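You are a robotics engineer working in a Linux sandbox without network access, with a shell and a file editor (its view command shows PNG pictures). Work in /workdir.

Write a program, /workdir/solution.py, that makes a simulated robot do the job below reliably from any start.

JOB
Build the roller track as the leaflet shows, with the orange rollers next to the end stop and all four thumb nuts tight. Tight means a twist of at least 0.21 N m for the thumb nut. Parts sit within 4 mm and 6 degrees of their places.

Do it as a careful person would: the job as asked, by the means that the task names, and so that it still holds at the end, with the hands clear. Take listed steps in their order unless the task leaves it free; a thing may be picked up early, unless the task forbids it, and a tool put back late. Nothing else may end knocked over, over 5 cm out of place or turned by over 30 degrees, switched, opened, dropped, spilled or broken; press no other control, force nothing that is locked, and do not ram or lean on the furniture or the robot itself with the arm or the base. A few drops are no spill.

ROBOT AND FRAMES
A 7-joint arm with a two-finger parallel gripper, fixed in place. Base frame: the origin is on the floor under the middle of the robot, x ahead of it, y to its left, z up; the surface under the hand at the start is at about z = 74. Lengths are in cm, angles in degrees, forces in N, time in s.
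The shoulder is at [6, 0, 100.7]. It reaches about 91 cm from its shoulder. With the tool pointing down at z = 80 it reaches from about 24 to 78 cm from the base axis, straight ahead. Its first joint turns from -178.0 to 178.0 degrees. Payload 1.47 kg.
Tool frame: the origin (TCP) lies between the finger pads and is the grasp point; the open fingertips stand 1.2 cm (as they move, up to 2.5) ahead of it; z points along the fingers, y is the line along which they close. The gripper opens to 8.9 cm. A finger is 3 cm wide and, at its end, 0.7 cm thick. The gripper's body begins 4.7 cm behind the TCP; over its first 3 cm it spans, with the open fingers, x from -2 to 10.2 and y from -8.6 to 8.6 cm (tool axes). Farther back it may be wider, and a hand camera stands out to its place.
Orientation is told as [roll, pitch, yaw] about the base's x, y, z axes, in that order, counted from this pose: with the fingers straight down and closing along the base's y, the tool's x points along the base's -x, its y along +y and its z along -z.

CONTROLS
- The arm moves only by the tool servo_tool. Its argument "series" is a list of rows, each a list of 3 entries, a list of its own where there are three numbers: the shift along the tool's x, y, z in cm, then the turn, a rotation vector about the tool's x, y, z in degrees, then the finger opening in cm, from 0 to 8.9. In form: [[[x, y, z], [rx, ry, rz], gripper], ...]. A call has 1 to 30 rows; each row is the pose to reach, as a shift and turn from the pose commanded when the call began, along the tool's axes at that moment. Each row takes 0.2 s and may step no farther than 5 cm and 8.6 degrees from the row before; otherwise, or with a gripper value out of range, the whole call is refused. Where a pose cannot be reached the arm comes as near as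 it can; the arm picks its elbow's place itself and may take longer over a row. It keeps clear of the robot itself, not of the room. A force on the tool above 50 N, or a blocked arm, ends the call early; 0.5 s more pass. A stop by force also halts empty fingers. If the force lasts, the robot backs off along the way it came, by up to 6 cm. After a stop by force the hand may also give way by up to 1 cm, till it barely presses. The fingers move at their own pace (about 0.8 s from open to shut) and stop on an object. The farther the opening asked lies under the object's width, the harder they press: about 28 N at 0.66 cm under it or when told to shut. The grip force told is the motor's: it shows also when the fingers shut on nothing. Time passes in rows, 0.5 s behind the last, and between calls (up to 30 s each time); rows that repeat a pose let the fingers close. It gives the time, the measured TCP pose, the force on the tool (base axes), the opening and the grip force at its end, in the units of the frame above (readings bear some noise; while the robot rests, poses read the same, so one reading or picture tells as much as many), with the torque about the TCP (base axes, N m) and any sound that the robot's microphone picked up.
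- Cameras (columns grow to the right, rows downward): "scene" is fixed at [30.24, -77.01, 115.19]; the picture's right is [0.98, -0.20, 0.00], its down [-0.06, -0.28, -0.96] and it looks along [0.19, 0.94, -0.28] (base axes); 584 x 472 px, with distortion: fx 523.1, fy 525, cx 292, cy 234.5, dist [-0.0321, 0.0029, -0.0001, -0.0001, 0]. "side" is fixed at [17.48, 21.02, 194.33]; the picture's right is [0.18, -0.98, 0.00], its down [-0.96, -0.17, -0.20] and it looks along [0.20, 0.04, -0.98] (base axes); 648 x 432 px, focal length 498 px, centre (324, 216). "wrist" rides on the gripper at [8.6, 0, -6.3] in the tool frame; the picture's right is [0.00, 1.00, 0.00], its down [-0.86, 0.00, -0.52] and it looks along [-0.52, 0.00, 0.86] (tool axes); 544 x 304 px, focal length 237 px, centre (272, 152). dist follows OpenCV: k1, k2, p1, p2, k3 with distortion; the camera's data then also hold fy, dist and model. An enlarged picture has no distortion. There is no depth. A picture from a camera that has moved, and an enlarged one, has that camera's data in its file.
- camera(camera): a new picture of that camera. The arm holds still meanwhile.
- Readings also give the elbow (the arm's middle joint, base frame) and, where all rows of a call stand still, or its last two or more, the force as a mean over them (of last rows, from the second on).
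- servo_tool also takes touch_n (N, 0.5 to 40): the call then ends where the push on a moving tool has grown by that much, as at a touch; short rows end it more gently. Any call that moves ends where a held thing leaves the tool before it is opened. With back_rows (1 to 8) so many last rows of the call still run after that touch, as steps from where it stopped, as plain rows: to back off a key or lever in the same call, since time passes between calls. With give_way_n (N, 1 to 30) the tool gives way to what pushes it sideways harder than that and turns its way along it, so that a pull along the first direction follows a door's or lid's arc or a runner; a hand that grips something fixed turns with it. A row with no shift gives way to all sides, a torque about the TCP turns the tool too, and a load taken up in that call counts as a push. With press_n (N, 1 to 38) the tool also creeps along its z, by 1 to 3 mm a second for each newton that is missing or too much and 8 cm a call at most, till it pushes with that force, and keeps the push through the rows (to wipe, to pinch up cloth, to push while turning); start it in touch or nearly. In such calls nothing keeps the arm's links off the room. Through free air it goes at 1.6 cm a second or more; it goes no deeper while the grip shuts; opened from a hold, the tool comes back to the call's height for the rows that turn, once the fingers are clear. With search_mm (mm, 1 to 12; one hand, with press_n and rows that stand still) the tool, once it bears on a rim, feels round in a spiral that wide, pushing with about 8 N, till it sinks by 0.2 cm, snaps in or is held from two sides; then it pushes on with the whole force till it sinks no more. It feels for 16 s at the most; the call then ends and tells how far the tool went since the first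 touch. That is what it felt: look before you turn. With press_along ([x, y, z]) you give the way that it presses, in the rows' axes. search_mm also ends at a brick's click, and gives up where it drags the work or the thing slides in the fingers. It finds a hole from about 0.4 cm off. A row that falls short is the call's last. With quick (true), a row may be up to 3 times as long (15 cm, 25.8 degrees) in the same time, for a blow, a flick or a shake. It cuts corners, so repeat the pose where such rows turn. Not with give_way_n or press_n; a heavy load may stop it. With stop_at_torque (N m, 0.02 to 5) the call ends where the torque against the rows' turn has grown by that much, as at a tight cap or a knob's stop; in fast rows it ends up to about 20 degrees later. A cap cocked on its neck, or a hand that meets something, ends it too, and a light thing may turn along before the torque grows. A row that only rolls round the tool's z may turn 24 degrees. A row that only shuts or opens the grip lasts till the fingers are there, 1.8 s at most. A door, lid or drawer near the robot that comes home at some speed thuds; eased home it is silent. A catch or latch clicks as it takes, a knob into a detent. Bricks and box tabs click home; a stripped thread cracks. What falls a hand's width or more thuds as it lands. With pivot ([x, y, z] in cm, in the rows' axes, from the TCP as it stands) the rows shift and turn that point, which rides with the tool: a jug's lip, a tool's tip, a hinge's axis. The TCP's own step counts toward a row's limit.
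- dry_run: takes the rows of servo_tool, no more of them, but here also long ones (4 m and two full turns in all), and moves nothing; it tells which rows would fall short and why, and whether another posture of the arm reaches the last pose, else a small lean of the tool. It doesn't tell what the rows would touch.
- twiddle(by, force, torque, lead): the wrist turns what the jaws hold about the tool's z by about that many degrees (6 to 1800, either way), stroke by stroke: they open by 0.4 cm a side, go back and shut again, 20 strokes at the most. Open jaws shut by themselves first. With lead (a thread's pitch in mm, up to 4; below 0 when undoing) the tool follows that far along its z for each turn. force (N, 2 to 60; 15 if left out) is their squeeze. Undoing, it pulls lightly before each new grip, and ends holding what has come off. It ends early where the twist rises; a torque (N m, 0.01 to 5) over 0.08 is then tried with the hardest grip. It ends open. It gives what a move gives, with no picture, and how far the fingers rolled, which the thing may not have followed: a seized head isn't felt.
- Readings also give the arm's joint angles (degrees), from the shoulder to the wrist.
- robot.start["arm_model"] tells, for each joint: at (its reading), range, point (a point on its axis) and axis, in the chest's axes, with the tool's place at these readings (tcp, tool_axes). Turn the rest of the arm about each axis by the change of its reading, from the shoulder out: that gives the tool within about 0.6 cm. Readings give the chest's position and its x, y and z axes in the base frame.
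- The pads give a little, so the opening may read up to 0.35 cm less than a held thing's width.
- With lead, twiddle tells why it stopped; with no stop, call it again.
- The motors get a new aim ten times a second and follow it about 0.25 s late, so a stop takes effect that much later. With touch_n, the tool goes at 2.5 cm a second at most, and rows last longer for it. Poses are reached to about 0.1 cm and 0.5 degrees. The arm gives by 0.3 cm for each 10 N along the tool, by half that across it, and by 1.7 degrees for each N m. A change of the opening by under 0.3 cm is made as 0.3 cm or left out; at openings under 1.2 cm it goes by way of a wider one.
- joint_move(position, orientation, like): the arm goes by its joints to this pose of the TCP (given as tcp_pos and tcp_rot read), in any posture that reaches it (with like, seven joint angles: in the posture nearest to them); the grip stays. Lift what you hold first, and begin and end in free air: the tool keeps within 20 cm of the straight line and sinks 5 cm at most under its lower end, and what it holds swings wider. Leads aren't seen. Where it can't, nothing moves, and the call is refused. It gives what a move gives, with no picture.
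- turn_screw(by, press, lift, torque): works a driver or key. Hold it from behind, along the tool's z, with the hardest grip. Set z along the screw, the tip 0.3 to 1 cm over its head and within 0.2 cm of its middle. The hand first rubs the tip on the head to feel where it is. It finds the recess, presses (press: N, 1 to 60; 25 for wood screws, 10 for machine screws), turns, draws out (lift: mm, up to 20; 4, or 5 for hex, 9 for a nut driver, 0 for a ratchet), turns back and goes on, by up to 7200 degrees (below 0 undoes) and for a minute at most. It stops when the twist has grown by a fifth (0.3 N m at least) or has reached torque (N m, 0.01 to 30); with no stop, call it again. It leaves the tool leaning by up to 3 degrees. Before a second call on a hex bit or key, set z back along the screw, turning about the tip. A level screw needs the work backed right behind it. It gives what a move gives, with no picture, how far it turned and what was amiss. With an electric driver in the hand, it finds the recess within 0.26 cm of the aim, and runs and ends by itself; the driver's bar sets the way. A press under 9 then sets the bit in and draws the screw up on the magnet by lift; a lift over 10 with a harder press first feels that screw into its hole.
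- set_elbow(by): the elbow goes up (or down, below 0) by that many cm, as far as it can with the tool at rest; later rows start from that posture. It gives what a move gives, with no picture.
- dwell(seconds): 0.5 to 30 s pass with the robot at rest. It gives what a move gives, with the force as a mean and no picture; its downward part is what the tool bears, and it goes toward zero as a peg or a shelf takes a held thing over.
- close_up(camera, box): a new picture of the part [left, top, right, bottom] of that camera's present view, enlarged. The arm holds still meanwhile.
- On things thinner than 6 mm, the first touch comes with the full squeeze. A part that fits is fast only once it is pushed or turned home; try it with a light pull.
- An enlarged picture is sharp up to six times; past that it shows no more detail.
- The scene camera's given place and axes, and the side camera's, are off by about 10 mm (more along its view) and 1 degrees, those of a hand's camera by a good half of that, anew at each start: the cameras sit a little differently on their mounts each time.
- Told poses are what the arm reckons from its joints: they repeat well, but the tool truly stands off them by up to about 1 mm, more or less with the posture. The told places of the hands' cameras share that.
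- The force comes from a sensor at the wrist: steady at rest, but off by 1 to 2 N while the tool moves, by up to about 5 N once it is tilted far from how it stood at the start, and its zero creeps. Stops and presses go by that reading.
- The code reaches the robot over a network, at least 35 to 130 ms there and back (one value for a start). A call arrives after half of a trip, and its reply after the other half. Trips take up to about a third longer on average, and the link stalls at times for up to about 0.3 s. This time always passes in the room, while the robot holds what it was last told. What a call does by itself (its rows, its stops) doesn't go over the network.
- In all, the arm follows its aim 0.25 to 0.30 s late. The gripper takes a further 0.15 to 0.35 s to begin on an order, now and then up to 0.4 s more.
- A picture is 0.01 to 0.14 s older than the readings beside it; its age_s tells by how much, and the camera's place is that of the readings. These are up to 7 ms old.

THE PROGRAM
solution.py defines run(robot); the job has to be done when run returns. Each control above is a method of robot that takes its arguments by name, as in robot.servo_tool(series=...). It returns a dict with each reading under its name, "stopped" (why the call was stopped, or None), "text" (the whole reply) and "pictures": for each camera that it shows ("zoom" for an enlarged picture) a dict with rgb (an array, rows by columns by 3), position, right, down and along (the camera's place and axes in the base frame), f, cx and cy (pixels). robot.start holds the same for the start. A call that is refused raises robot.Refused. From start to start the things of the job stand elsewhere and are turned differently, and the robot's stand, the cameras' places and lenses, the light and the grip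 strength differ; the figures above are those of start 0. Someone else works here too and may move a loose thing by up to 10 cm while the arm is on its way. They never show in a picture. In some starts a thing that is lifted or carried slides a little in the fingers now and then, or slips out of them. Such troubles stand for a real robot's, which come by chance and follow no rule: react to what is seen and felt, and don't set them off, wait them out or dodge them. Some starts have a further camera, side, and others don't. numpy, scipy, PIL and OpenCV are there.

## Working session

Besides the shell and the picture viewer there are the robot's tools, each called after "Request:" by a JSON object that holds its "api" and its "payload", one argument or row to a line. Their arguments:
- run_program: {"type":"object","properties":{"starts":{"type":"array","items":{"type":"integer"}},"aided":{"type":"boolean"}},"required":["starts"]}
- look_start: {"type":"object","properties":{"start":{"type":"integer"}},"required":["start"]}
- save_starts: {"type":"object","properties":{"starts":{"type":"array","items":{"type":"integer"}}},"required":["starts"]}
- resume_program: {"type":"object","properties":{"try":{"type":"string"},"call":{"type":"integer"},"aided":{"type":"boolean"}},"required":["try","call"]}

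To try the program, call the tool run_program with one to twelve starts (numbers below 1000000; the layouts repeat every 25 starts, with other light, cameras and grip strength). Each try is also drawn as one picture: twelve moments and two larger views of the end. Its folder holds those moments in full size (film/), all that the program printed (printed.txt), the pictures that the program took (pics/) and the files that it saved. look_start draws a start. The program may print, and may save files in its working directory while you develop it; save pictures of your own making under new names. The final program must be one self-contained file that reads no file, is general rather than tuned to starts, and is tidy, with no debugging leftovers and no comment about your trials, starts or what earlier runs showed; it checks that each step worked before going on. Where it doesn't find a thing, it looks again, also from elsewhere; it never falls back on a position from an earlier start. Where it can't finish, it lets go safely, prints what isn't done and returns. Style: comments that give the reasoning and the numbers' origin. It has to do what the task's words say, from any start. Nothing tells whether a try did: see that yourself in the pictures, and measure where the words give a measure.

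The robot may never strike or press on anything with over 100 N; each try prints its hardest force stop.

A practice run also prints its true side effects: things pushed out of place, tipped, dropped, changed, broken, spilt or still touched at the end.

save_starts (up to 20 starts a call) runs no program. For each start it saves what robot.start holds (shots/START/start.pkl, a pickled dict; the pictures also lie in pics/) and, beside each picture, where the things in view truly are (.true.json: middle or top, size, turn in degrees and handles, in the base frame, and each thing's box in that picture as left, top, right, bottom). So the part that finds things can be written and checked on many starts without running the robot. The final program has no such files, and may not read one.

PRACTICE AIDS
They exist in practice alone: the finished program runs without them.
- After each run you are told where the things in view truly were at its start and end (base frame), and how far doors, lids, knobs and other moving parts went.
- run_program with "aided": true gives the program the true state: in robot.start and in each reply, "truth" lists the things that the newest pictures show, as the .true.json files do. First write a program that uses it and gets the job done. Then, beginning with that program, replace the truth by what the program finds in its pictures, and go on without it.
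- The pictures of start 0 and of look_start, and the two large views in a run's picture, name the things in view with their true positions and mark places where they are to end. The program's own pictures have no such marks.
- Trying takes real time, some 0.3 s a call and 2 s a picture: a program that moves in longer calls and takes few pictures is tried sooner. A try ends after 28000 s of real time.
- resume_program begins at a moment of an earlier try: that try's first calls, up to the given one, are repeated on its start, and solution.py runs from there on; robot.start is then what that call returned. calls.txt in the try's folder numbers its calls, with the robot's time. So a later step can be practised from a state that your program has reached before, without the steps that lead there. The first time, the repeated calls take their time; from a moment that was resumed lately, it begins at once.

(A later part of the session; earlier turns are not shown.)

```bash
cd /workdir; cat src/a_geom.py src/b_parts.py
```

```text
"""Builds the roller track in the leaflet's order: rails, steel rollers, orange rollers,
end stop, sleeves, guide bars, thumb nuts.

Everything is measured with the wrist camera.  Its mount is first calibrated on the base
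plate; then each part is found by colour, located by fitting its edges, measured again in
the fingers just before it goes in, and checked by touch and by sight once it is in.
Lengths are in cm, angles in degrees, forces in N, torques in N m.
"""
import itertools
from contextlib import suppress

import cv2
import numpy as np
from scipy.ndimage import gaussian_filter1d
from scipy.optimize import least_squares
from scipy.spatial.transform import Rotation

X, Y, Z = np.eye(3)
inv = np.linalg.inv
norm = np.linalg.norm


class Trouble(Exception):
    """A step went wrong in a way that a fresh look and another go may mend."""


# ---------------------------------------------------------------- poses (4 x 4 matrices)

def rot(vector):
    return Rotation.from_rotvec(np.array(vector, float), degrees=True).as_matrix()


def rotvec(matrix):
    return Rotation.from_matrix(matrix).as_rotvec(degrees=True)


def frame(place=(0, 0, 0), axes=np.eye(3)):
    pose = np.eye(4)
    pose[:3, :3], pose[:3, 3] = axes, place
    return pose


def shifted(pose, by):
    return frame(pose[:3, 3] + by, pose[:3, :3])


def turned(pose, vector, pivot):
    turn = rot(vector)
    return frame(pivot - turn @ pivot, turn) @ pose


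def apply(pose, points):
    return np.asarray(points, float) @ pose[:3, :3].T + pose[:3, 3]


def unit(vectors):
    return vectors / np.maximum(norm(vectors, axis=-1, keepdims=True), 1e-9)


def wrap(angle):
    return (angle + 180) % 360 - 180


def bearing(vector):
    return np.degrees(np.arctan2(vector[1], vector[0]))


def angle_between(a, b):
    return np.degrees(np.arccos(np.clip(unit(a) @ unit(b), -1, 1)))


def gap(a, b):
    """Distance and angle between two poses."""
    return norm(a[:3, 3] - b[:3, 3]), norm(rotvec(a[:3, :3].T @ b[:3, :3]))


def tool_axes(heading, pitch=0.0, roll=0.0):
    """Fingers down and the camera's side towards `heading`; pitch swings the fingers
    towards that side, roll swings them to its left."""
    return rot(Z * heading) @ rot(X * roll) @ rot(-Y * pitch) @ np.diag([1.0, -1, -1])


# ---------------------------------------------------------------- boxes: (pose, half sizes)

def box(x0, x1, y0, y1, z0, z1):
    low, high = np.array([x0, y0, z0], float), np.array([x1, y1, z1], float)
    return frame((low + high) / 2), abs(high - low) / 2


def placed(pose, boxes):
    return [(pose @ own, half) for own, half in boxes]


def skin(boxes, step=0.7):
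    """Points all over the faces of the boxes."""
    points = []
    for pose, half in boxes:
        grid = np.meshgrid(*[np.linspace(-h, h, int(np.ceil(2 * h / step)) + 1) for h in half])
        grid = np.stack(grid, -1).reshape(-1, 3)
        points.append(apply(pose, grid[(abs(grid) > half - 1e-6).any(1)]))
    return np.vstack(points)


def clearances(points, boxes, enough=1.0):
    """The least distance from the points to each box (below 0 inside), up to `enough`."""
    result = np.full(len(boxes), enough)
    low, high = points.min(0) - enough, points.max(0) + enough
    for k, (pose, half) in enumerate(boxes):
        extent = abs(pose[:3, :3]) @ half
        if (pose[:3, 3] + extent > low).all() and (pose[:3, 3] - extent < high).all():
            near = points[points[:, 2] < pose[2, 3] + extent[2] + enough]
            out = abs((near - pose[:3, 3]) @ pose[:3, :3]) - half
            result[k] = (norm(np.maximum(out, 0), axis=1) + np.minimum(out.max(1), 0)).min(initial=enough)
    return result


def hidden(points, eye, boxes):
    """Which of the points have one of the boxes between them and the eye."""
    result = np.zeros(len(points), bool)
    for pose, half in boxes:
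        start = (eye - pose[:3, 3]) @ pose[:3, :3]
        way = (points - eye) @ pose[:3, :3] + 1e-12
        a, b = (-half - start) / way, (half - start) / way
        enter, leave = np.minimum(a, b).max(1), np.maximum(a, b).min(1)
        result |= (enter < leave) & (enter < 0.995) & (leave > 0)
    return result


# ---------------------------------------------------------------- the kit and the hand
# All sizes are the kit's own, measured in enlarged pictures.  A part's frame has its origin
# in the part's middle, x along a long part and z up.  The plate's frame lies in the middle
# of its top face, with x along the arrow.

PLATE_THICKNESS = 0.8
STUD_X, STUD_Y, STUD_HEIGHT = 15.0, 8.5, 9.9
STUDS = [(x, y) for y in (STUD_Y, -STUD_Y) for x in (-STUD_X, STUD_X)]
SLOTS = 4.6 * (np.arange(6) - 2.5)
RAIL_HEIGHT, SLEEVE_HEIGHT, BAR_HEIGHT, NUT_HEIGHT, STOP_HEIGHT = 3.6, 3.0, 1.6, 1.6, 6.2
ROLLER_RADIUS, ROLLER_AXIS_HEIGHT = 1.35, 2.7
TRAY_THICKNESS = 0.8
LEAN = rot(-X * 30)  # of the leaflet, which stands behind the plate
ARROW = [(-12, -0.9), (2, -0.9), (2, -2.7), (8, 0), (2, 2.7), (2, 0.9), (-12, 0.9)]


class Shape:
    """The edges by which a thing is located, as sample points with their tangents and the
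    normals of the two faces that meet there."""

    def __init__(self, half, core, shiny=False):
        self.half, self.shiny = np.array(half, float), shiny
        self.enough = 0.35 if shiny else 0.48  # share of edges; even from afar a true part shows 0.1 more
        self.core = [(frame(), np.array(core, float))]  # solid: it hides the edges behind it
        self.samples = np.zeros((0, 4, 3))
        self.cylinders = []

    def add(self, *columns):
        self.samples = np.concatenate([self.samples, np.stack(np.broadcast_arrays(*columns), 1)])

    def line(self, a, b, face, other, count=None):
        a, b = np.array(a, float), np.array(b, float)
        share = np.linspace(0.15, 0.85, count or int(np.clip(norm(b - a), 6, 24)))
        self.add(a + share[:, None] * (b - a), unit(b - a), face, other)

    def circle(self, middle, face, radius, rim=False, count=24):
        """A circle on a face: a hole's mouth, or with `rim` the end of a cylinder."""
        angle = np.linspace(0, 2 * np.pi, count, endpoint=False)[:, None]
        out = np.cos(angle) * Y + np.sin(angle) * np.cross(face, Y)
        self.add(middle + radius * out, np.cross(face, out), face, out if rim else face)

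    def block(self, middle=(0, 0, 0), top=True):
        for along in range(3):
            for i, j in itertools.product((-1, 1), repeat=2):
                face, other = i * np.eye(3)[along - 1], j * np.eye(3)[along - 2]
                if top or max(face[2], other[2]) < 1:
                    centre, way = middle + (face + other) * self.half, np.eye(3)[along] * self.half
                    self.line(centre - way, centre + way, face, other)

    def cylinder(self, a, b, radius, count):
        self.cylinders.append((np.array(a, float), np.array(b, float), radius, count))

    def include(self, other, pose):
        point, *directions = other.samples.transpose(1, 0, 2)
        self.add(apply(pose, point), *(np.array(directions) @ pose[:3, :3].T))
        self.cylinders += [(apply(pose, a), apply(pose, b), *rest) for a, b, *rest in other.cylinders]
        self.core += placed(pose, other.core)

    def edges(self, pose, eye, screens):
        """Points and tangents of the edges that the eye sees, in the thing's own frame."""
        own_eye = apply(inv(pose), eye)
        point, tangent, face, other = self.samples.transpose(1, 0, 2)
        sight = unit(own_eye - point)
        facing = np.maximum((face * sight).sum(1), (other * sight).sum(1)) > 0.03
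        points, tangents = [point[facing]], [tangent[facing]]
        for a, b, radius, count in self.cylinders:  # a cylinder's outline depends on the eye
            axis = unit(b - a)
            across = own_eye - a - (own_eye - a) @ axis * axis
            if norm(across) > 1.5 * radius:
                sine = radius / norm(across)
                for side in (-1, 1):
                    out = sine * unit(across) + side * np.sqrt(1 - sine ** 2) * np.cross(axis, unit(across))
                    points.append(a + np.linspace(0.1, 0.9, count)[:, None] * (b - a) + radius * out)
                    tangents.append(np.tile(axis, (count, 1)))
        points, tangents = np.vstack(points), np.vstack(tangents)
        seen = ~hidden(apply(pose, points), eye, list(screens) + placed(pose, self.core))
        return points[seen], tangents[seen]


def plate_shape():
    shape = Shape((17, 10, PLATE_THICKNESS / 2), (0, 0, 0))
    shape.block(middle=-Z * PLATE_THICKNESS / 2)
    for a, b in zip(ARROW, ARROW[1:] + ARROW[:1]):
        shape.line((*a, 0.02), (*b, 0.02), Z, Z, count=20)
    for x, y in STUDS:
        shape.cylinder((x, y, 0), (x, y, STUD_HEIGHT), 0.4, 12)
    return shape


def leaflet_shape():
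    """The foot of the leaflet, which is 42 wide, and the lower part of its sides."""
    shape, face = Shape((21, 0, 0), (0, 0, 0)), LEAN @ -Y
    shape.line(-28 * X, 28 * X, face, face, count=40)  # its samples span the middle 70 %
    for end in (21 * X, -21 * X):
        shape.line(end, end + LEAN @ Z * 9, face, face, count=20)
    return shape


def rail_shape():
    top = RAIL_HEIGHT / 2
    shape = Shape((16.5, 1.0, top), (16.4, 0.9, top - 0.1))
    shape.block(top=False)
    # The top is a row of teeth; with its chamfers a slot is 1.4 wide.
    for a, b in zip([-16.5, *(SLOTS + 0.7)], [*(SLOTS - 0.7), 16.5]):
        for side in (-1, 1):
            shape.line((a, side, top), (b, side, top), Z, side * Y)
        for x in (a, b):
            shape.line((x, -1, top), (x, 1, top), Z, Z)
    for x, face in itertools.product((-STUD_X, STUD_X), (Z, -Z)):
        shape.circle(x * X + top * face, face, 0.46)
    return shape


def bar_shape():
    shape = Shape((16.5, 1.1, BAR_HEIGHT / 2), (16.4, 1.0, 0.7))
    shape.block()
    for x, face in itertools.product((-STUD_X, STUD_X), (Z, -Z)):
        shape.circle(x * X + BAR_HEIGHT / 2 * face, face, 0.46)
    return shape


def stop_shape():
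    shape = Shape((6.0, 0.8, STOP_HEIGHT / 2), (5.9, 0.7, 3.0))
    shape.block()
    return shape


def roller_shape(axle=0.4, body=1.39, shiny=False):
    shape = Shape((9.3, ROLLER_RADIUS, ROLLER_RADIUS), (7.2, 0.9, 0.9), shiny)
    shape.cylinder(-7.1 * X, 7.1 * X, body, 16)
    for end in (X, -X):
        shape.circle(7.1 * end, end, 1.39, rim=True)
        shape.circle(7.3 * end, end, 1.1, rim=True)  # the chamfer ends at the black bearing
        shape.cylinder(7.5 * end, 9.2 * end, axle, 8)
        shape.circle(9.3 * end, end, axle, rim=True, count=12)
    return shape


def ring_shape(radius, height, bore, collar=0.0):
    """A sleeve, or a nut's head, which stands on a narrow collar."""
    shape = Shape((radius, radius, height / 2), (0.65 * radius, 0.65 * radius, height / 2 - collar - 0.1))
    top, bottom = Z * height / 2, Z * (collar - height / 2)
    shape.cylinder(bottom, top, radius, 8)
    for middle, face in ((top, Z), (bottom, -Z)):
        shape.circle(middle, face, radius, rim=True, count=36)
        shape.circle(middle, face, bore)
    return shape


PLATE, LEAFLET = plate_shape(), leaflet_shape()
# Bright steel mirrors the wood along its outline, so on the bench it looks 0.1 slimmer.
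ON_WOOD = {'steel roller': roller_shape(0.3, 1.29, True), 'orange roller': roller_shape(0.3, 1.39, True)}
SHAPES = {'rail': rail_shape(), 'steel roller': roller_shape(), 'orange roller': roller_shape(),
          'end stop': stop_shape(), 'sleeve': ring_shape(1.0, SLEEVE_HEIGHT, 0.44),
          'bar': bar_shape(), 'nut': ring_shape(1.48, NUT_HEIGHT, 0.42, 0.5)}
TOPPLED_NUT = ring_shape(1.48, NUT_HEIGHT, 0.42, 0.5)  # shows its bright collar as well
TOPPLED_NUT.include(ring_shape(0.79, 0.5, 0.42), frame(-0.55 * Z))
COUNTS = {'rail': 2, 'steel roller': 4, 'orange roller': 2, 'end stop': 1, 'sleeve': 4,
          'bar': 2, 'nut': 4}
RINGS = ('sleeve', 'nut')
ROLLERS = ('steel roller', 'orange roller')


def fingertip(opening):
    """How far the tips stand ahead of the TCP: the fingers swing on links 5.5 long."""
    return np.sqrt(5.5 ** 2 - (opening / 2 - 0.9) ** 2) - 3.0


def finger_boxes(opening):
    tip, boxes = fingertip(opening), []
    for side in (-1, 1):
        pad = side * opening / 2
        boxes += [box(-1.6, 1.6, pad, pad + side * 0.7, tip - 0.9, tip),
                  box(-1.6, 1.6, pad, pad + side * 1.35, tip - 4.0, tip - 0.9),
                  box(-1.6, 1.6, pad, pad + side * 2.3, tip - 5.0, tip - 4.0),
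                  box(-1.2, 1.2, pad, pad + side * 3.6, tip - 6.0, tip - 5.0),
                  box(-1.0, 1.0, pad, pad + side * 5.1, tip - 9.0, tip - 6.0)]
    return boxes


HAND = [box(-2.7, 2.7, -5.2, 5.2, -8.0, -4.7), box(-3.8, 3.8, -5.2, 5.2, -15.0, -8.0),
        box(7.5, 11.8, -1.5, 1.5, -10.8, -5.8),  # the camera
        box(3.0, 8.6, -0.7, 0.7, -13.0, -8.5),  # its stalk
        box(-6.0, -3.0, -2.5, 2.5, -12.5, -8.2),  # the box on the other side
        box(-5.0, 5.0, -5.0, 5.0, -28.0, -15.0)]  # the wrist

HAND_SKIN = skin(HAND, 1.2)
```

```bash
cd /workdir; cat src/c_vision.py src/d_arm.py
```

```text
# ---------------------------------------------------------------- seeing

class View:
    """An enlarged wrist picture (these have no distortion) and where it was taken."""

    def __init__(self, picture, mount, tool_to_camera, opening):
        self.rgb = picture['rgb'].astype(np.float32)
        self.size = np.array(self.rgb.shape[1::-1])
        self.focal = picture['f']
        self.centre = np.array([picture['cx'], picture['cy']]) - 0.5  # told from the pixel's corner
        self.told = camera_pose(picture)
        self.tool = self.told @ inv(tool_to_camera)
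        self.fingers = placed(self.tool, finger_boxes(opening))
        self.correct(mount)

    def correct(self, mount):
        self.pose = self.told @ mount
        self.eye = self.pose[:3, 3]

    def project(self, points):
        local = (points - self.eye) @ self.pose[:3, :3]
        return self.centre + self.focal * local[..., :2] / np.maximum(local[..., 2:], 0.1)

    def inside(self, pixels, margin=0):
        return ((pixels > margin) & (pixels < self.size - 1 - margin)).all(-1)

    def shows(self, points, screens=()):
        return self.inside(self.project(points), 8) & ~hidden(points, self.eye, self.fingers + list(screens))

    def edges(self, shape, pose, screens):
        """The shape's edge points in this picture: in its own frame, in pixels, the
        normals in the picture and the pixels per cm there."""
        own, tangents = shape.edges(pose, self.eye, self.fingers + list(screens))
        points = apply(pose, own)
        pixels = self.project(points)
        way = unit(self.project(apply(pose, own + 0.01 * tangents)) - pixels)
        scale = self.focal / np.maximum((points - self.eye) @ self.pose[:3, 2], 0.1)
        keep = self.inside(pixels, 4)
        return own[keep], pixels[keep], way[keep, ::-1] * [1, -1], scale[keep]

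    def layers(self, shape):
        """The picture in which a shape's edges are sought.  Bright steel has strong highlights
        and a faint outline, but it stands out from the wood by having no tint."""
        if not shape.shiny:
            return self.rgb
        tint = (self.rgb[..., 0] - self.rgb[..., 2]) / (self.rgb.max(2) + 20)
        return np.dstack([0.5 * self.rgb, 300 * tint]).astype(np.float32)

    def nearest_edges(self, layers, pixels, normals, span):
        """The sharpest change of colour along each normal, nearer ones preferred, and
        whether it stands out from the grain (about 1 level a pixel)."""
        steps = np.arange(-span - 2, span + 2.1, 0.5)
        at = (pixels[:, None] + steps[:, None] * normals[:, None]).astype(np.float32)
        along = (normals[:, None, ::-1] * [1, -1]).astype(np.float32)
        profile = sum(cv2.remap(layers, at + k * along, None, cv2.INTER_LINEAR,
                                borderMode=cv2.BORDER_REPLICATE) for k in (-1.5, 0, 1.5)) / 3
        slope = 2 * norm(gaussian_filter1d(profile, 2, axis=1, order=1, mode='nearest'), axis=2)
        peak = (slope >= np.roll(slope, 1, 1)) & (slope > np.roll(slope, -1, 1)) & (abs(steps) <= span)
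        merit = peak * np.sqrt(slope) * np.exp(-(steps / span) ** 2)
        best, row = np.clip(merit.argmax(1), 1, len(steps) - 2), np.arange(len(pixels))
        a, b, c = slope[row, best - 1], slope[row, best], slope[row, best + 1]
        offset = steps[best] + 0.25 * np.clip((a - c) / np.minimum(a - 2 * b + c, -1e-6), -1, 1)
        return pixels + offset[:, None] * normals, peak[row, best] & (b > 2.5)


def camera_pose(picture):
    axes = np.array([picture['right'], picture['down'], picture['along']], float).T
    return frame(picture['position'], Rotation.from_matrix(axes).as_matrix())


class Matches:
    """Edge points of a shape paired with the edges found near them in one view."""

    def __init__(self, view, shape, pose, span, screens=()):
        own, pixels, normals, scale = view.edges(shape, pose, screens)
        self.view, self.expected, found = view, len(own), np.zeros(len(own), bool)
        if len(own):
            pixels, found = view.nearest_edges(view.layers(shape), pixels, normals, max(2.5, span * np.median(scale)))
        self.own, self.pixels, self.normals, self.scale = own[found], pixels[found], normals[found], scale[found]

    def misses(self, pose):
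        """How far, in cm, the model's edges lie from those found."""
        return ((self.view.project(apply(pose, self.own)) - self.pixels) * self.normals).sum(1) / self.scale


def varied(pose, axes, change):
    """The pose after a shift along and a turn about the given axes (six numbers)."""
    return frame(pose[:3, 3] + axes @ change[:3], rot(axes @ change[3:]) @ pose[:3, :3])


def search(shape, pose, views, spans, axes=np.eye(3), screens=(), step=0.12):
    """The pose on a grid (within +-spans) whose edges lie best on the pictures' edges."""
    lever = np.radians(max(shape.half.max() * 0.7, 2.0))
    counts = np.ceil(np.array(spans) * np.repeat([1, lever], 3) / step).astype(int)
    ranges = [np.linspace(-s, s, 2 * n + 1) for s, n in zip(spans, counts)]
    shifts, turns = (np.array(list(itertools.product(*r))) for r in (ranges[:3], ranges[3:]))
    score = np.zeros((len(turns), len(shifts)))
    for view in views:
        own, _, normals, scale = view.edges(shape, pose, screens)
        if len(own) < 5:
            continue
        shrink = min(1.0, 1.5 / (step * np.median(scale)))  # a grid step becomes 1.5 pixels
        small = cv2.resize(view.layers(shape), None, fx=shrink, fy=shrink, interpolation=cv2.INTER_AREA)
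        small = cv2.GaussianBlur(small, (0, 0), 0.7)
        dx, dy = (cv2.Sobel(small, -1, *order) / 8 for order in ((1, 0), (0, 1)))
        # Edge strength across 12 directions, levelled so that a faint edge counts too.
        strength = np.stack([norm(dx * np.cos(a) + dy * np.sin(a), axis=2) for a in np.arange(12) * np.pi / 12])
        strength = np.pad(strength / (strength + 8), ((0, 0), (1, 1), (1, 1)), constant_values=0.2)
        direction = np.round(np.arctan2(normals[:, 1], normals[:, 0]) * 12 / np.pi).astype(int) % 12
        for k, turn in enumerate(turns):
            points = apply(varied(pose, axes, np.r_[0, 0, 0, turn]), own) + (shifts @ axes.T)[:, None]
            at = np.clip((view.project(points) + 0.5) * shrink + 1, 0, np.array(strength.shape[:0:-1]) - 1).astype(int)
            score[k] += strength[direction, at[..., 1], at[..., 0]].sum(1)
    # Where the pictures cannot tell, the pose stays as it was.
    score *= 1 - 0.01 * norm(shifts, axis=1) - 0.01 * lever * norm(turns, axis=1)[:, None]
    if not score.any():
        return pose
    k, j = np.unravel_index(score.argmax(), score.shape)
    return varied(pose, axes, np.r_[shifts[j], turns[k]])


def refine(shape, pose, views, leeway, axes=np.eye(3), screens=()):
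    """Fits the edges to a fraction of a pixel.  `leeway` tells how far each of the six
    freedoms may plausibly be off (0: not at all).  Gives the pose and the share of its
    edge points that were found where it puts them."""
    leeway, first = np.array(leeway, float), pose
    free = np.eye(6)[leeway > 0] * leeway
    change, blur = np.zeros(len(free)), 0.09 if shape.shiny else 0.04
    for span in np.array([0.16, 0.08, 0.03]) + blur:
        matches = [Matches(view, shape, pose, span, screens) for view in views]

        def misses(values):
            trial = varied(first, axes, values @ free)
            return np.concatenate([m.misses(trial) for m in matches] + [0.03 * values])

        change = least_squares(misses, change, loss='cauchy', f_scale=span / 3, max_nfev=15).x
        pose = varied(first, axes, change @ free)
    good = sum((abs(m.misses(pose)) < np.maximum(blur, 0.9 / m.scale)).sum() for m in matches)
    return pose, good / max(sum(m.expected for m in matches), 25)


def reconcile(sightings, plate):
    """A first guess at the plate and the mount, from where each view saw the plate."""
    marks = skin([box(-15, 15, -8, 8, 0, 1)], 15)

    def unpack(values):
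        return varied(plate, np.eye(3), np.r_[values[6:9], 0, 0, values[9]]), frame(values[:3], rot(values[3:6]))

    def misses(values):
        trial, mount = unpack(values)
        return np.concatenate([apply(told @ mount @ seen - trial, marks).ravel() for told, seen in sightings]
                              + [0.03 * values[:6]])

    return unpack(least_squares(misses, np.zeros(10), loss='soft_l1', f_scale=0.05).x)


def calibrate(views, plate, mount):
    """Solves for the camera's true mount and the level plate's pose together."""
    def unpack(values):
        new_mount = mount @ frame(values[:3], rot(values[3:6]))
        for view in views:
            view.correct(new_mount)
        return varied(plate, np.eye(3), np.r_[values[6:9], 0, 0, values[9]]), new_mount

    def misses(values):
        trial = unpack(values)[0]
        return np.concatenate([m.misses(trial) for m in matches] + [0.03 * values[:6]])

    unpack(np.zeros(10))
    for span in (0.3, 0.15, 0.08):
        matches = [Matches(view, PLATE, plate, span) for view in views]
        solution = least_squares(misses, np.zeros(10), loss='cauchy', f_scale=span / 3, max_nfev=20)
        plate, mount = unpack(solution.x)
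    return plate, mount, np.median(abs(solution.fun))


def to_hsv(rgb):
    return cv2.split(cv2.cvtColor(rgb.astype(np.float32), cv2.COLOR_RGB2HSV))


def colour_mask(view, name):
    """Where the picture has a part's colour.  The bench's wood serves as a grey card: in a
    light that makes the plate's arrow white, its red, green and blue are 0.5, 0.39 and 0.3."""
    rgb = cv2.GaussianBlur(view.rgb, (0, 0), 0.8) / 255
    hue, saturation, _ = to_hsv(rgb)
    wood = (abs(hue - 30) < 13) & (abs(saturation - 0.42) < 0.2)
    if wood.mean() > 0.03:
        rgb = rgb * [0.5, 0.39, 0.3] / np.median(rgb[wood], axis=0)
    hue, saturation, value = to_hsv(rgb)
    masks = {'rail': (abs(hue - 220) < 20) & (saturation > 0.3),
             'bar': (abs(hue - 44) < 8) & (saturation > 0.55),
             'orange roller': (abs(hue - 16) < 6) & (saturation > 0.6),
             'end stop': (abs(wrap(hue)) < 9) & (saturation > 0.45),
             'steel roller': (saturation < 0.22) & (value > 0.3),
             'sleeve': (saturation < 0.22) & (value > 0.58),
             'nut': (saturation < 0.22) & (value < 0.4)}
    return masks[name].astype(np.float32)


CELL = 0.2  # of the maps seen from above


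class Map:
    """The views' colour masks laid onto a level plane, as if seen from straight above."""

    def __init__(self, views, low, high):
        self.views, self.low = views, np.array(low[:2], float)
        self.grid = np.stack(np.meshgrid(*[np.arange(a, b, CELL) for a, b in zip(low[:2], high[:2])]), -1)

    def of(self, name, height):
        points = np.dstack([self.grid, np.full(self.grid.shape[:2], height)])
        total, weights = np.zeros((2, *self.grid.shape[:2]), np.float32)
        for view in self.views:
            pixels = view.project(points)
            weight = view.inside(pixels) * (unit(view.eye - points)[..., 2] ** 6)  # steep views count most
            free = np.ones(view.rgb.shape[:2], np.float32)
            for finger in view.fingers:
                cv2.fillConvexPoly(free, cv2.convexHull(view.project(skin([finger], 9)).astype(np.int32)), 0)
            pixels = pixels.astype(np.float32)
            weight *= cv2.remap(free, pixels, None, cv2.INTER_NEAREST)
            total += weight * cv2.remap(colour_mask(view, name), pixels, None, cv2.INTER_LINEAR)
            weights += weight
        return total / np.maximum(weights, 1e-6)

    def peaks(self, image, length, width, bore, count):
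        """Places and headings at which a patch of this size (a ring, given a bore) is
        filled and its surroundings are not."""
        reach = int(np.hypot(length, width) / 2 / CELL) + 6
        u, v = np.meshgrid(*[np.arange(-reach, reach + 1) * CELL] * 2)
        best, heading = np.full(image.shape, -1.0), np.zeros(image.shape)
        for angle in [0] if bore else np.arange(0, 180, max(2.5, 40 / max(length, width))):
            c, s = np.cos(np.radians(angle)), np.sin(np.radians(angle))
            if bore:
                out = np.maximum(np.hypot(u, v) - width / 2, bore - np.hypot(u, v))
            else:
                out = np.maximum(abs(c * u + s * v) - length / 2, abs(c * v - s * u) - width / 2)
            inner, outer = out < -0.1, (out > 0.2) & (out < 0.9)
            score = cv2.filter2D(image, -1, (inner / inner.sum() - outer / outer.sum()).astype(np.float32),
                                 borderType=cv2.BORDER_REPLICATE)
            heading[score > best] = angle
            best = np.maximum(best, score)
        found = []
        while len(found) < count and best.max() > 0.4:
            at = np.unravel_index(best.argmax(), best.shape)
            found.append((self.grid[at], heading[at], best[at]))
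            local = (self.grid - self.grid[at]) @ rot(Z * heading[at])[:2, :2]
            best[(abs(local) < [0.9 * length, 0.9 * width]).all(-1)] = -1
        return found


def find_plate(views, bench):
    """The plate's pose by its white arrow, or None."""
    for view in views:
        plan = Map([view], view.eye - 70, view.eye + 70)
        count, labels = cv2.connectedComponents((plan.of('sleeve', bench + PLATE_THICKNESS) > 0.5).astype(np.uint8))
        for label in np.flatnonzero(abs(np.bincount(labels.ravel()) * CELL ** 2 - 42) < 16):  # the arrow's area
            points = plan.grid[labels == label]
            middle = points.mean(0)
            way = np.linalg.svd(points - middle, full_matrices=False)[2][0]
            along, across = (points - middle) @ way, (points - middle) @ [-way[1], way[0]]
            if abs(np.ptp(along) - 19.5) > 3 or abs(np.ptp(across) - 5.2) > 1.5:
                continue
            way *= np.sign(along[abs(across) > 1.5].mean())  # the barbs lie towards the head
            # The arrow's centre of area lies 1.5 behind the plate's middle.
            pose = frame([*(middle + 1.5 * way), bench + PLATE_THICKNESS], rot(Z * bearing(way)))
            pose, quality = match_plate([view], pose)
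            if quality > 0.45:
                return pose
    return None


def match_plate(views, pose):
    """The plate as these views alone show it, whatever the mount's error."""
    pose = search(PLATE, pose, views, (2.1, 2.1, 1.5, 0, 0, 2), step=0.3)
    pose = search(PLATE, pose, views, (0.3, 0.3, 0.45, 0, 0, 0.6), step=0.15)
    return refine(PLATE, pose, views, (1, 1, 1, 1, 1, 1))


class Part:
    def __init__(self, name, pose, askew=False):
        self.name, self.pose = name, pose
        self.fitted = False  # whether it is in its place on the track
        self.askew = askew  # whether it has come down on other things, so at any height and slope

    @property
    def shape(self):
        if self.name in ROLLERS and not self.fitted:
            return ON_WOOD[self.name]
        return TOPPLED_NUT if self.name == 'nut' and not self.upright else SHAPES[self.name]

    @property
    def upright(self):
        return self.pose[2, 2] > 0.5

    @property
    def round(self):
        """Whether it looks the same from all sides."""
        return self.name in RINGS and abs(self.pose[2, 2]) > 0.5

    @property
    def posture(self):
        """Its axes with the heading taken out, and the height of its middle as it rests so."""
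        axes = rot(Z * (90 - bearing(self.pose[:3, 1]))) @ self.pose[:3, :3]
        return frame(Z * (abs(axes[2]) @ self.shape.half), axes)

    @property
    def place(self):
        return self.pose[:3, 3]

    def boxes(self, pose=None):
        if self.name in ROLLERS:  # four slats make an octagon
            own = [(frame(axes=rot(X * 45 * k)), np.array([7.35, 1.3, 0.5])) for k in range(4)]
            own.append(box(-9.3, 9.3, -0.25, 0.25, -0.25, 0.25))
        else:
            own = [(frame(), self.shape.half)]
        return placed(self.pose if pose is None else pose, own)

# ---------------------------------------------------------------- moving

LEAST_SPARE = 0.3  # of the arm's reach; stretched further, it no longer follows its rows


class Arm:
    """The arm in base-frame poses.  Rows count from the commanded pose, so that is kept."""

    def __init__(self, robot):
        self.robot, self.reading = robot, robot.start
        self.model = {key: np.array(value) for key, value in robot.start['arm_model'].items()}
        self.chest = frame(robot.start['chest position'], np.array(robot.start['chest axes']).T)
        self.rest = frame(self.model['tcp'], Rotation.from_matrix(self.model['tool_axes'].T).as_matrix())
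        self.shoulder = apply(self.chest, self.model['point'][1])
        self.aim = self.chest @ self.rest
        self.opening = min(8.9, self.width)
        self.tool_to_camera = inv(self.aim) @ camera_pose(robot.start['pictures']['wrist'])
        self.mount = np.eye(4)  # from the camera's told pose to its true one

    @property
    def pose(self):
        turn = Rotation.from_euler('xyz', self.reading['tcp_rot'], degrees=True).as_matrix()
        return frame(self.reading['tcp_pos'], turn @ np.diag([-1.0, 1, -1]))

    @property
    def width(self):
        return self.reading['gripper_width']

    @property
    def force(self):
        return np.array(self.reading['force'])

    @property
    def moment(self):
        return np.array(self.reading['moment'])

    def outward(self, place):
        return bearing(place - self.shoulder)

    def swing(self, pose):
        """The camera's heading, counted from straight away from the robot.  The last joint
        ends 175 degrees either way from there."""
        return wrap(bearing(pose[:3, 0]) - self.outward(pose[:3, 3]))

    def joints_for(self, pose):
        """Joint angles with the elbow up and over the line to the hand, or None."""
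        goal = inv(self.chest) @ pose
        joints = np.array([self.outward(pose[:3, 3]), 20, 0, 90, 0, 65, -self.swing(pose)])
        for _ in range(40):
            chain, axes, pivots = np.eye(4), [], []
            turns = Rotation.from_rotvec(self.model['axis'] * (joints - self.model['at'])[:, None], degrees=True)
            for axis, pivot, turn in zip(self.model['axis'], self.model['point'], turns.as_matrix()):
                axes.append(chain[:3, :3] @ axis)
                pivots.append(apply(chain, pivot))
                chain = chain @ frame(pivot - turn @ pivot, turn)
            tool = chain @ self.rest
            error = np.r_[(goal - tool)[:3, 3] / 30, np.radians(rotvec(goal[:3, :3] @ tool[:3, :3].T))]
            if norm(error) < 1e-3:
                low, high = self.model['range'].T
                return joints if ((joints > low + 5) & (joints < high - 5)).all() else None
            jacobian = np.c_[np.cross(axes, tool[:3, 3] - pivots) / 30, axes].T
            step = jacobian.T @ np.linalg.solve(jacobian @ jacobian.T + 0.002 * np.eye(6), error)
            joints = joints + np.degrees(step) * min(1, 0.4 / norm(step))
        return None

    def spare(self, pose):
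        """How much farther the arm could stretch.  By the arm's model, upper arm and forearm
        make 64.88, and the wrist lies 24.68 up the tool's axis and 7.6 beside it."""
        way = pose[:3, 3] - 24.68 * pose[:3, 2] - self.shoulder
        along = way @ pose[:3, 2]
        return 64.88 - np.hypot(along, np.sqrt(way @ way - along ** 2) - 7.6)

    def reaches(self, pose, spare=1.0):
        """Whether the pose has reach to spare and keeps the wrist bent (straight, it is singular)."""
        if self.spare(pose) < spare or abs(self.swing(pose)) > 140:
            return False
        joints = self.joints_for(pose)
        return joints is not None and joints[5] > 22

    def within(self, pose):
        """The pose, drawn in towards the robot if it is out of reach."""
        while self.spare(pose) < LEAST_SPARE and norm((pose[:3, 3] - self.shoulder)[:2]) > 20:
            pose = shifted(pose, -0.1 * rot(Z * self.outward(pose[:3, 3]))[:, 0])
        return pose

    def between(self, start, end, step):
        """Poses along a straight line; the hand turns the way that its last joint allows."""
        turn = wrap(self.outward(end[:3, 3]) - self.outward(start[:3, 3])) + self.swing(end) - self.swing(start)
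        lean = rotvec(start[:3, :3].T @ rot(-Z * turn) @ end[:3, :3])
        way = end[:3, 3] - start[:3, 3]
        count = int(np.ceil(max(norm(way) / step, (abs(turn) + norm(lean)) / min(8.0, 2.5 * step), 1e-6)))
        return [frame(start[:3, 3] + way * k, rot(Z * turn * k) @ start[:3, :3] @ rot(lean * k))
                for k in np.arange(1, count + 1) / count]

    def path(self, goals, step):
        return [pose for a, b in zip([self.aim, *goals], goals) for pose in self.between(a, b, step)]

    def follow(self, poses, **options):
        """Runs through the poses, one a row.  Tells why it stopped early, if it did."""
        while poses:
            rows = []
            for pose in poses[:30]:
                change = inv(self.aim) @ pose
                rows.append([change[:3, 3].tolist(), rotvec(change[:3, :3]).tolist(), float(self.opening)])
                if norm(rows[-1][1]) > 160:
                    break
            self.reading = self.robot.servo_tool(series=rows, **options)
            if self.reading['stopped']:
                self.aim = self.pose
                return self.reading['stopped']
            self.aim, poses = poses[len(rows) - 1], poses[len(rows):]
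        return None

    def move(self, *goals, step=3.5, **options):
        """Through free air and to rest: the last pose is held while the arm catches up."""
        for _ in range(2):
            stopped = self.follow(self.path(goals, step) + [goals[-1]] * 3, **options)
            if stopped:
                raise Trouble(stopped)
            # Stops and presses shift the commanded pose; at rest the readings show where it is.
            distance, angle = gap(self.pose, goals[-1])
            if distance < 0.25 and angle < 1.5:
                error = inv(self.aim) @ self.pose
                self.aim = self.aim @ frame(0.6 * error[:3, 3], rot(0.6 * rotvec(error[:3, :3])))
                return
            self.aim, goals = self.pose, goals[-1:]
        if distance > 0.6 or angle > 3:
            raise Trouble('the arm fell short')

    def feel(self, force, **options):
        """Presses straight down with this force."""
        down = (-Z @ self.aim[:3, :3]).tolist()
        stopped = self.follow([self.aim] * 5, press_n=force, press_along=down, **options)
        self.aim = self.pose
        return stopped

    def grip(self, opening):
        self.opening = opening
        self.follow([self.aim] * 4)

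    def let_go(self, opening):
        """Opens the fingers and backs them off along their length."""
        self.grip(min(opening, 8.9))
        self.move(*[self.within(self.aim @ frame(-back * Z)) for back in (2, 4)], step=1.5)

    @property
    def twist(self):
        """How far the upper arm is turned from its plain posture.  Rows let this creep, until
        the arm would meet the body or a joint its end."""
        return abs(self.reading['joint angles'][2])

    def raise_elbow(self):
        if self.twist > 25:
            self.reading = self.robot.set_elbow(by=30)

    def unwind(self, pose):
        """To a pose high in free air, with the joints in their plain posture."""
        turn = Rotation.from_matrix(pose[:3, :3] @ np.diag([-1.0, 1, -1])).as_euler('xyz', degrees=True)
        self.reading = self.robot.joint_move(position=pose[:3, 3].tolist(), orientation=turn.tolist(),
                                             like=self.joints_for(pose).tolist())
        self.aim = pose
        self.move(pose)

    def facing(self, target, distance, swing=0, pitch=31):
        """A tool pose from which the camera looks at the target (at pitch 31, straight down).
        Where that is out of reach, the hand leans outwards or inwards as far as it has to."""
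        away = self.outward(target)
        for lean in sorted(range(-60, 61, 4), key=abs):
            axes = rot(-lean * rot(Z * away)[:, 1]) @ tool_axes(away + swing, pitch)
            pose = frame(target - axes @ (self.tool_to_camera[:3, 3] + distance * self.tool_to_camera[:3, 2]), axes)
            if self.reaches(pose):
                return pose
        raise Trouble('no viewpoint within reach')

    def picture(self, left, top, right, bottom):
        reply = self.robot.close_up(camera='wrist', box=[float(v) for v in (left, top, right, bottom)])
        return View(reply['pictures']['zoom'], self.mount, self.tool_to_camera, self.width)

    def overview(self, tiles=1):
        """All that the camera sees; in more tiles it shows more detail."""
        size = np.array(self.robot.start['pictures']['wrist']['rgb'].shape[1::-1])
        tile = size * min(1, 1.04 / tiles)  # tiles overlap a little
        corners = itertools.product(*np.linspace((0, 0), size - tile, tiles).T)
        return [self.picture(*corner, *(corner + tile)) for corner in corners]

    def close_up(self, boxes):
        """A picture just large enough for as much of the boxes as is in sight."""
        whole = View(self.robot.start['pictures']['wrist'], self.mount, self.tool_to_camera, self.width)
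        whole.told = self.pose @ self.tool_to_camera
        whole.correct(self.mount)
        pixels = np.clip(whole.project(skin(boxes, 3)), 0, whole.size)
        half = whole.size * np.clip((np.ptp(pixels, axis=0) / whole.size).max() + 0.03, 1 / 5, 1) / 2
        middle = np.clip((pixels.min(0) + pixels.max(0)) / 2, half, whole.size - half)
        return self.picture(*(middle - half), *(middle + half))
```

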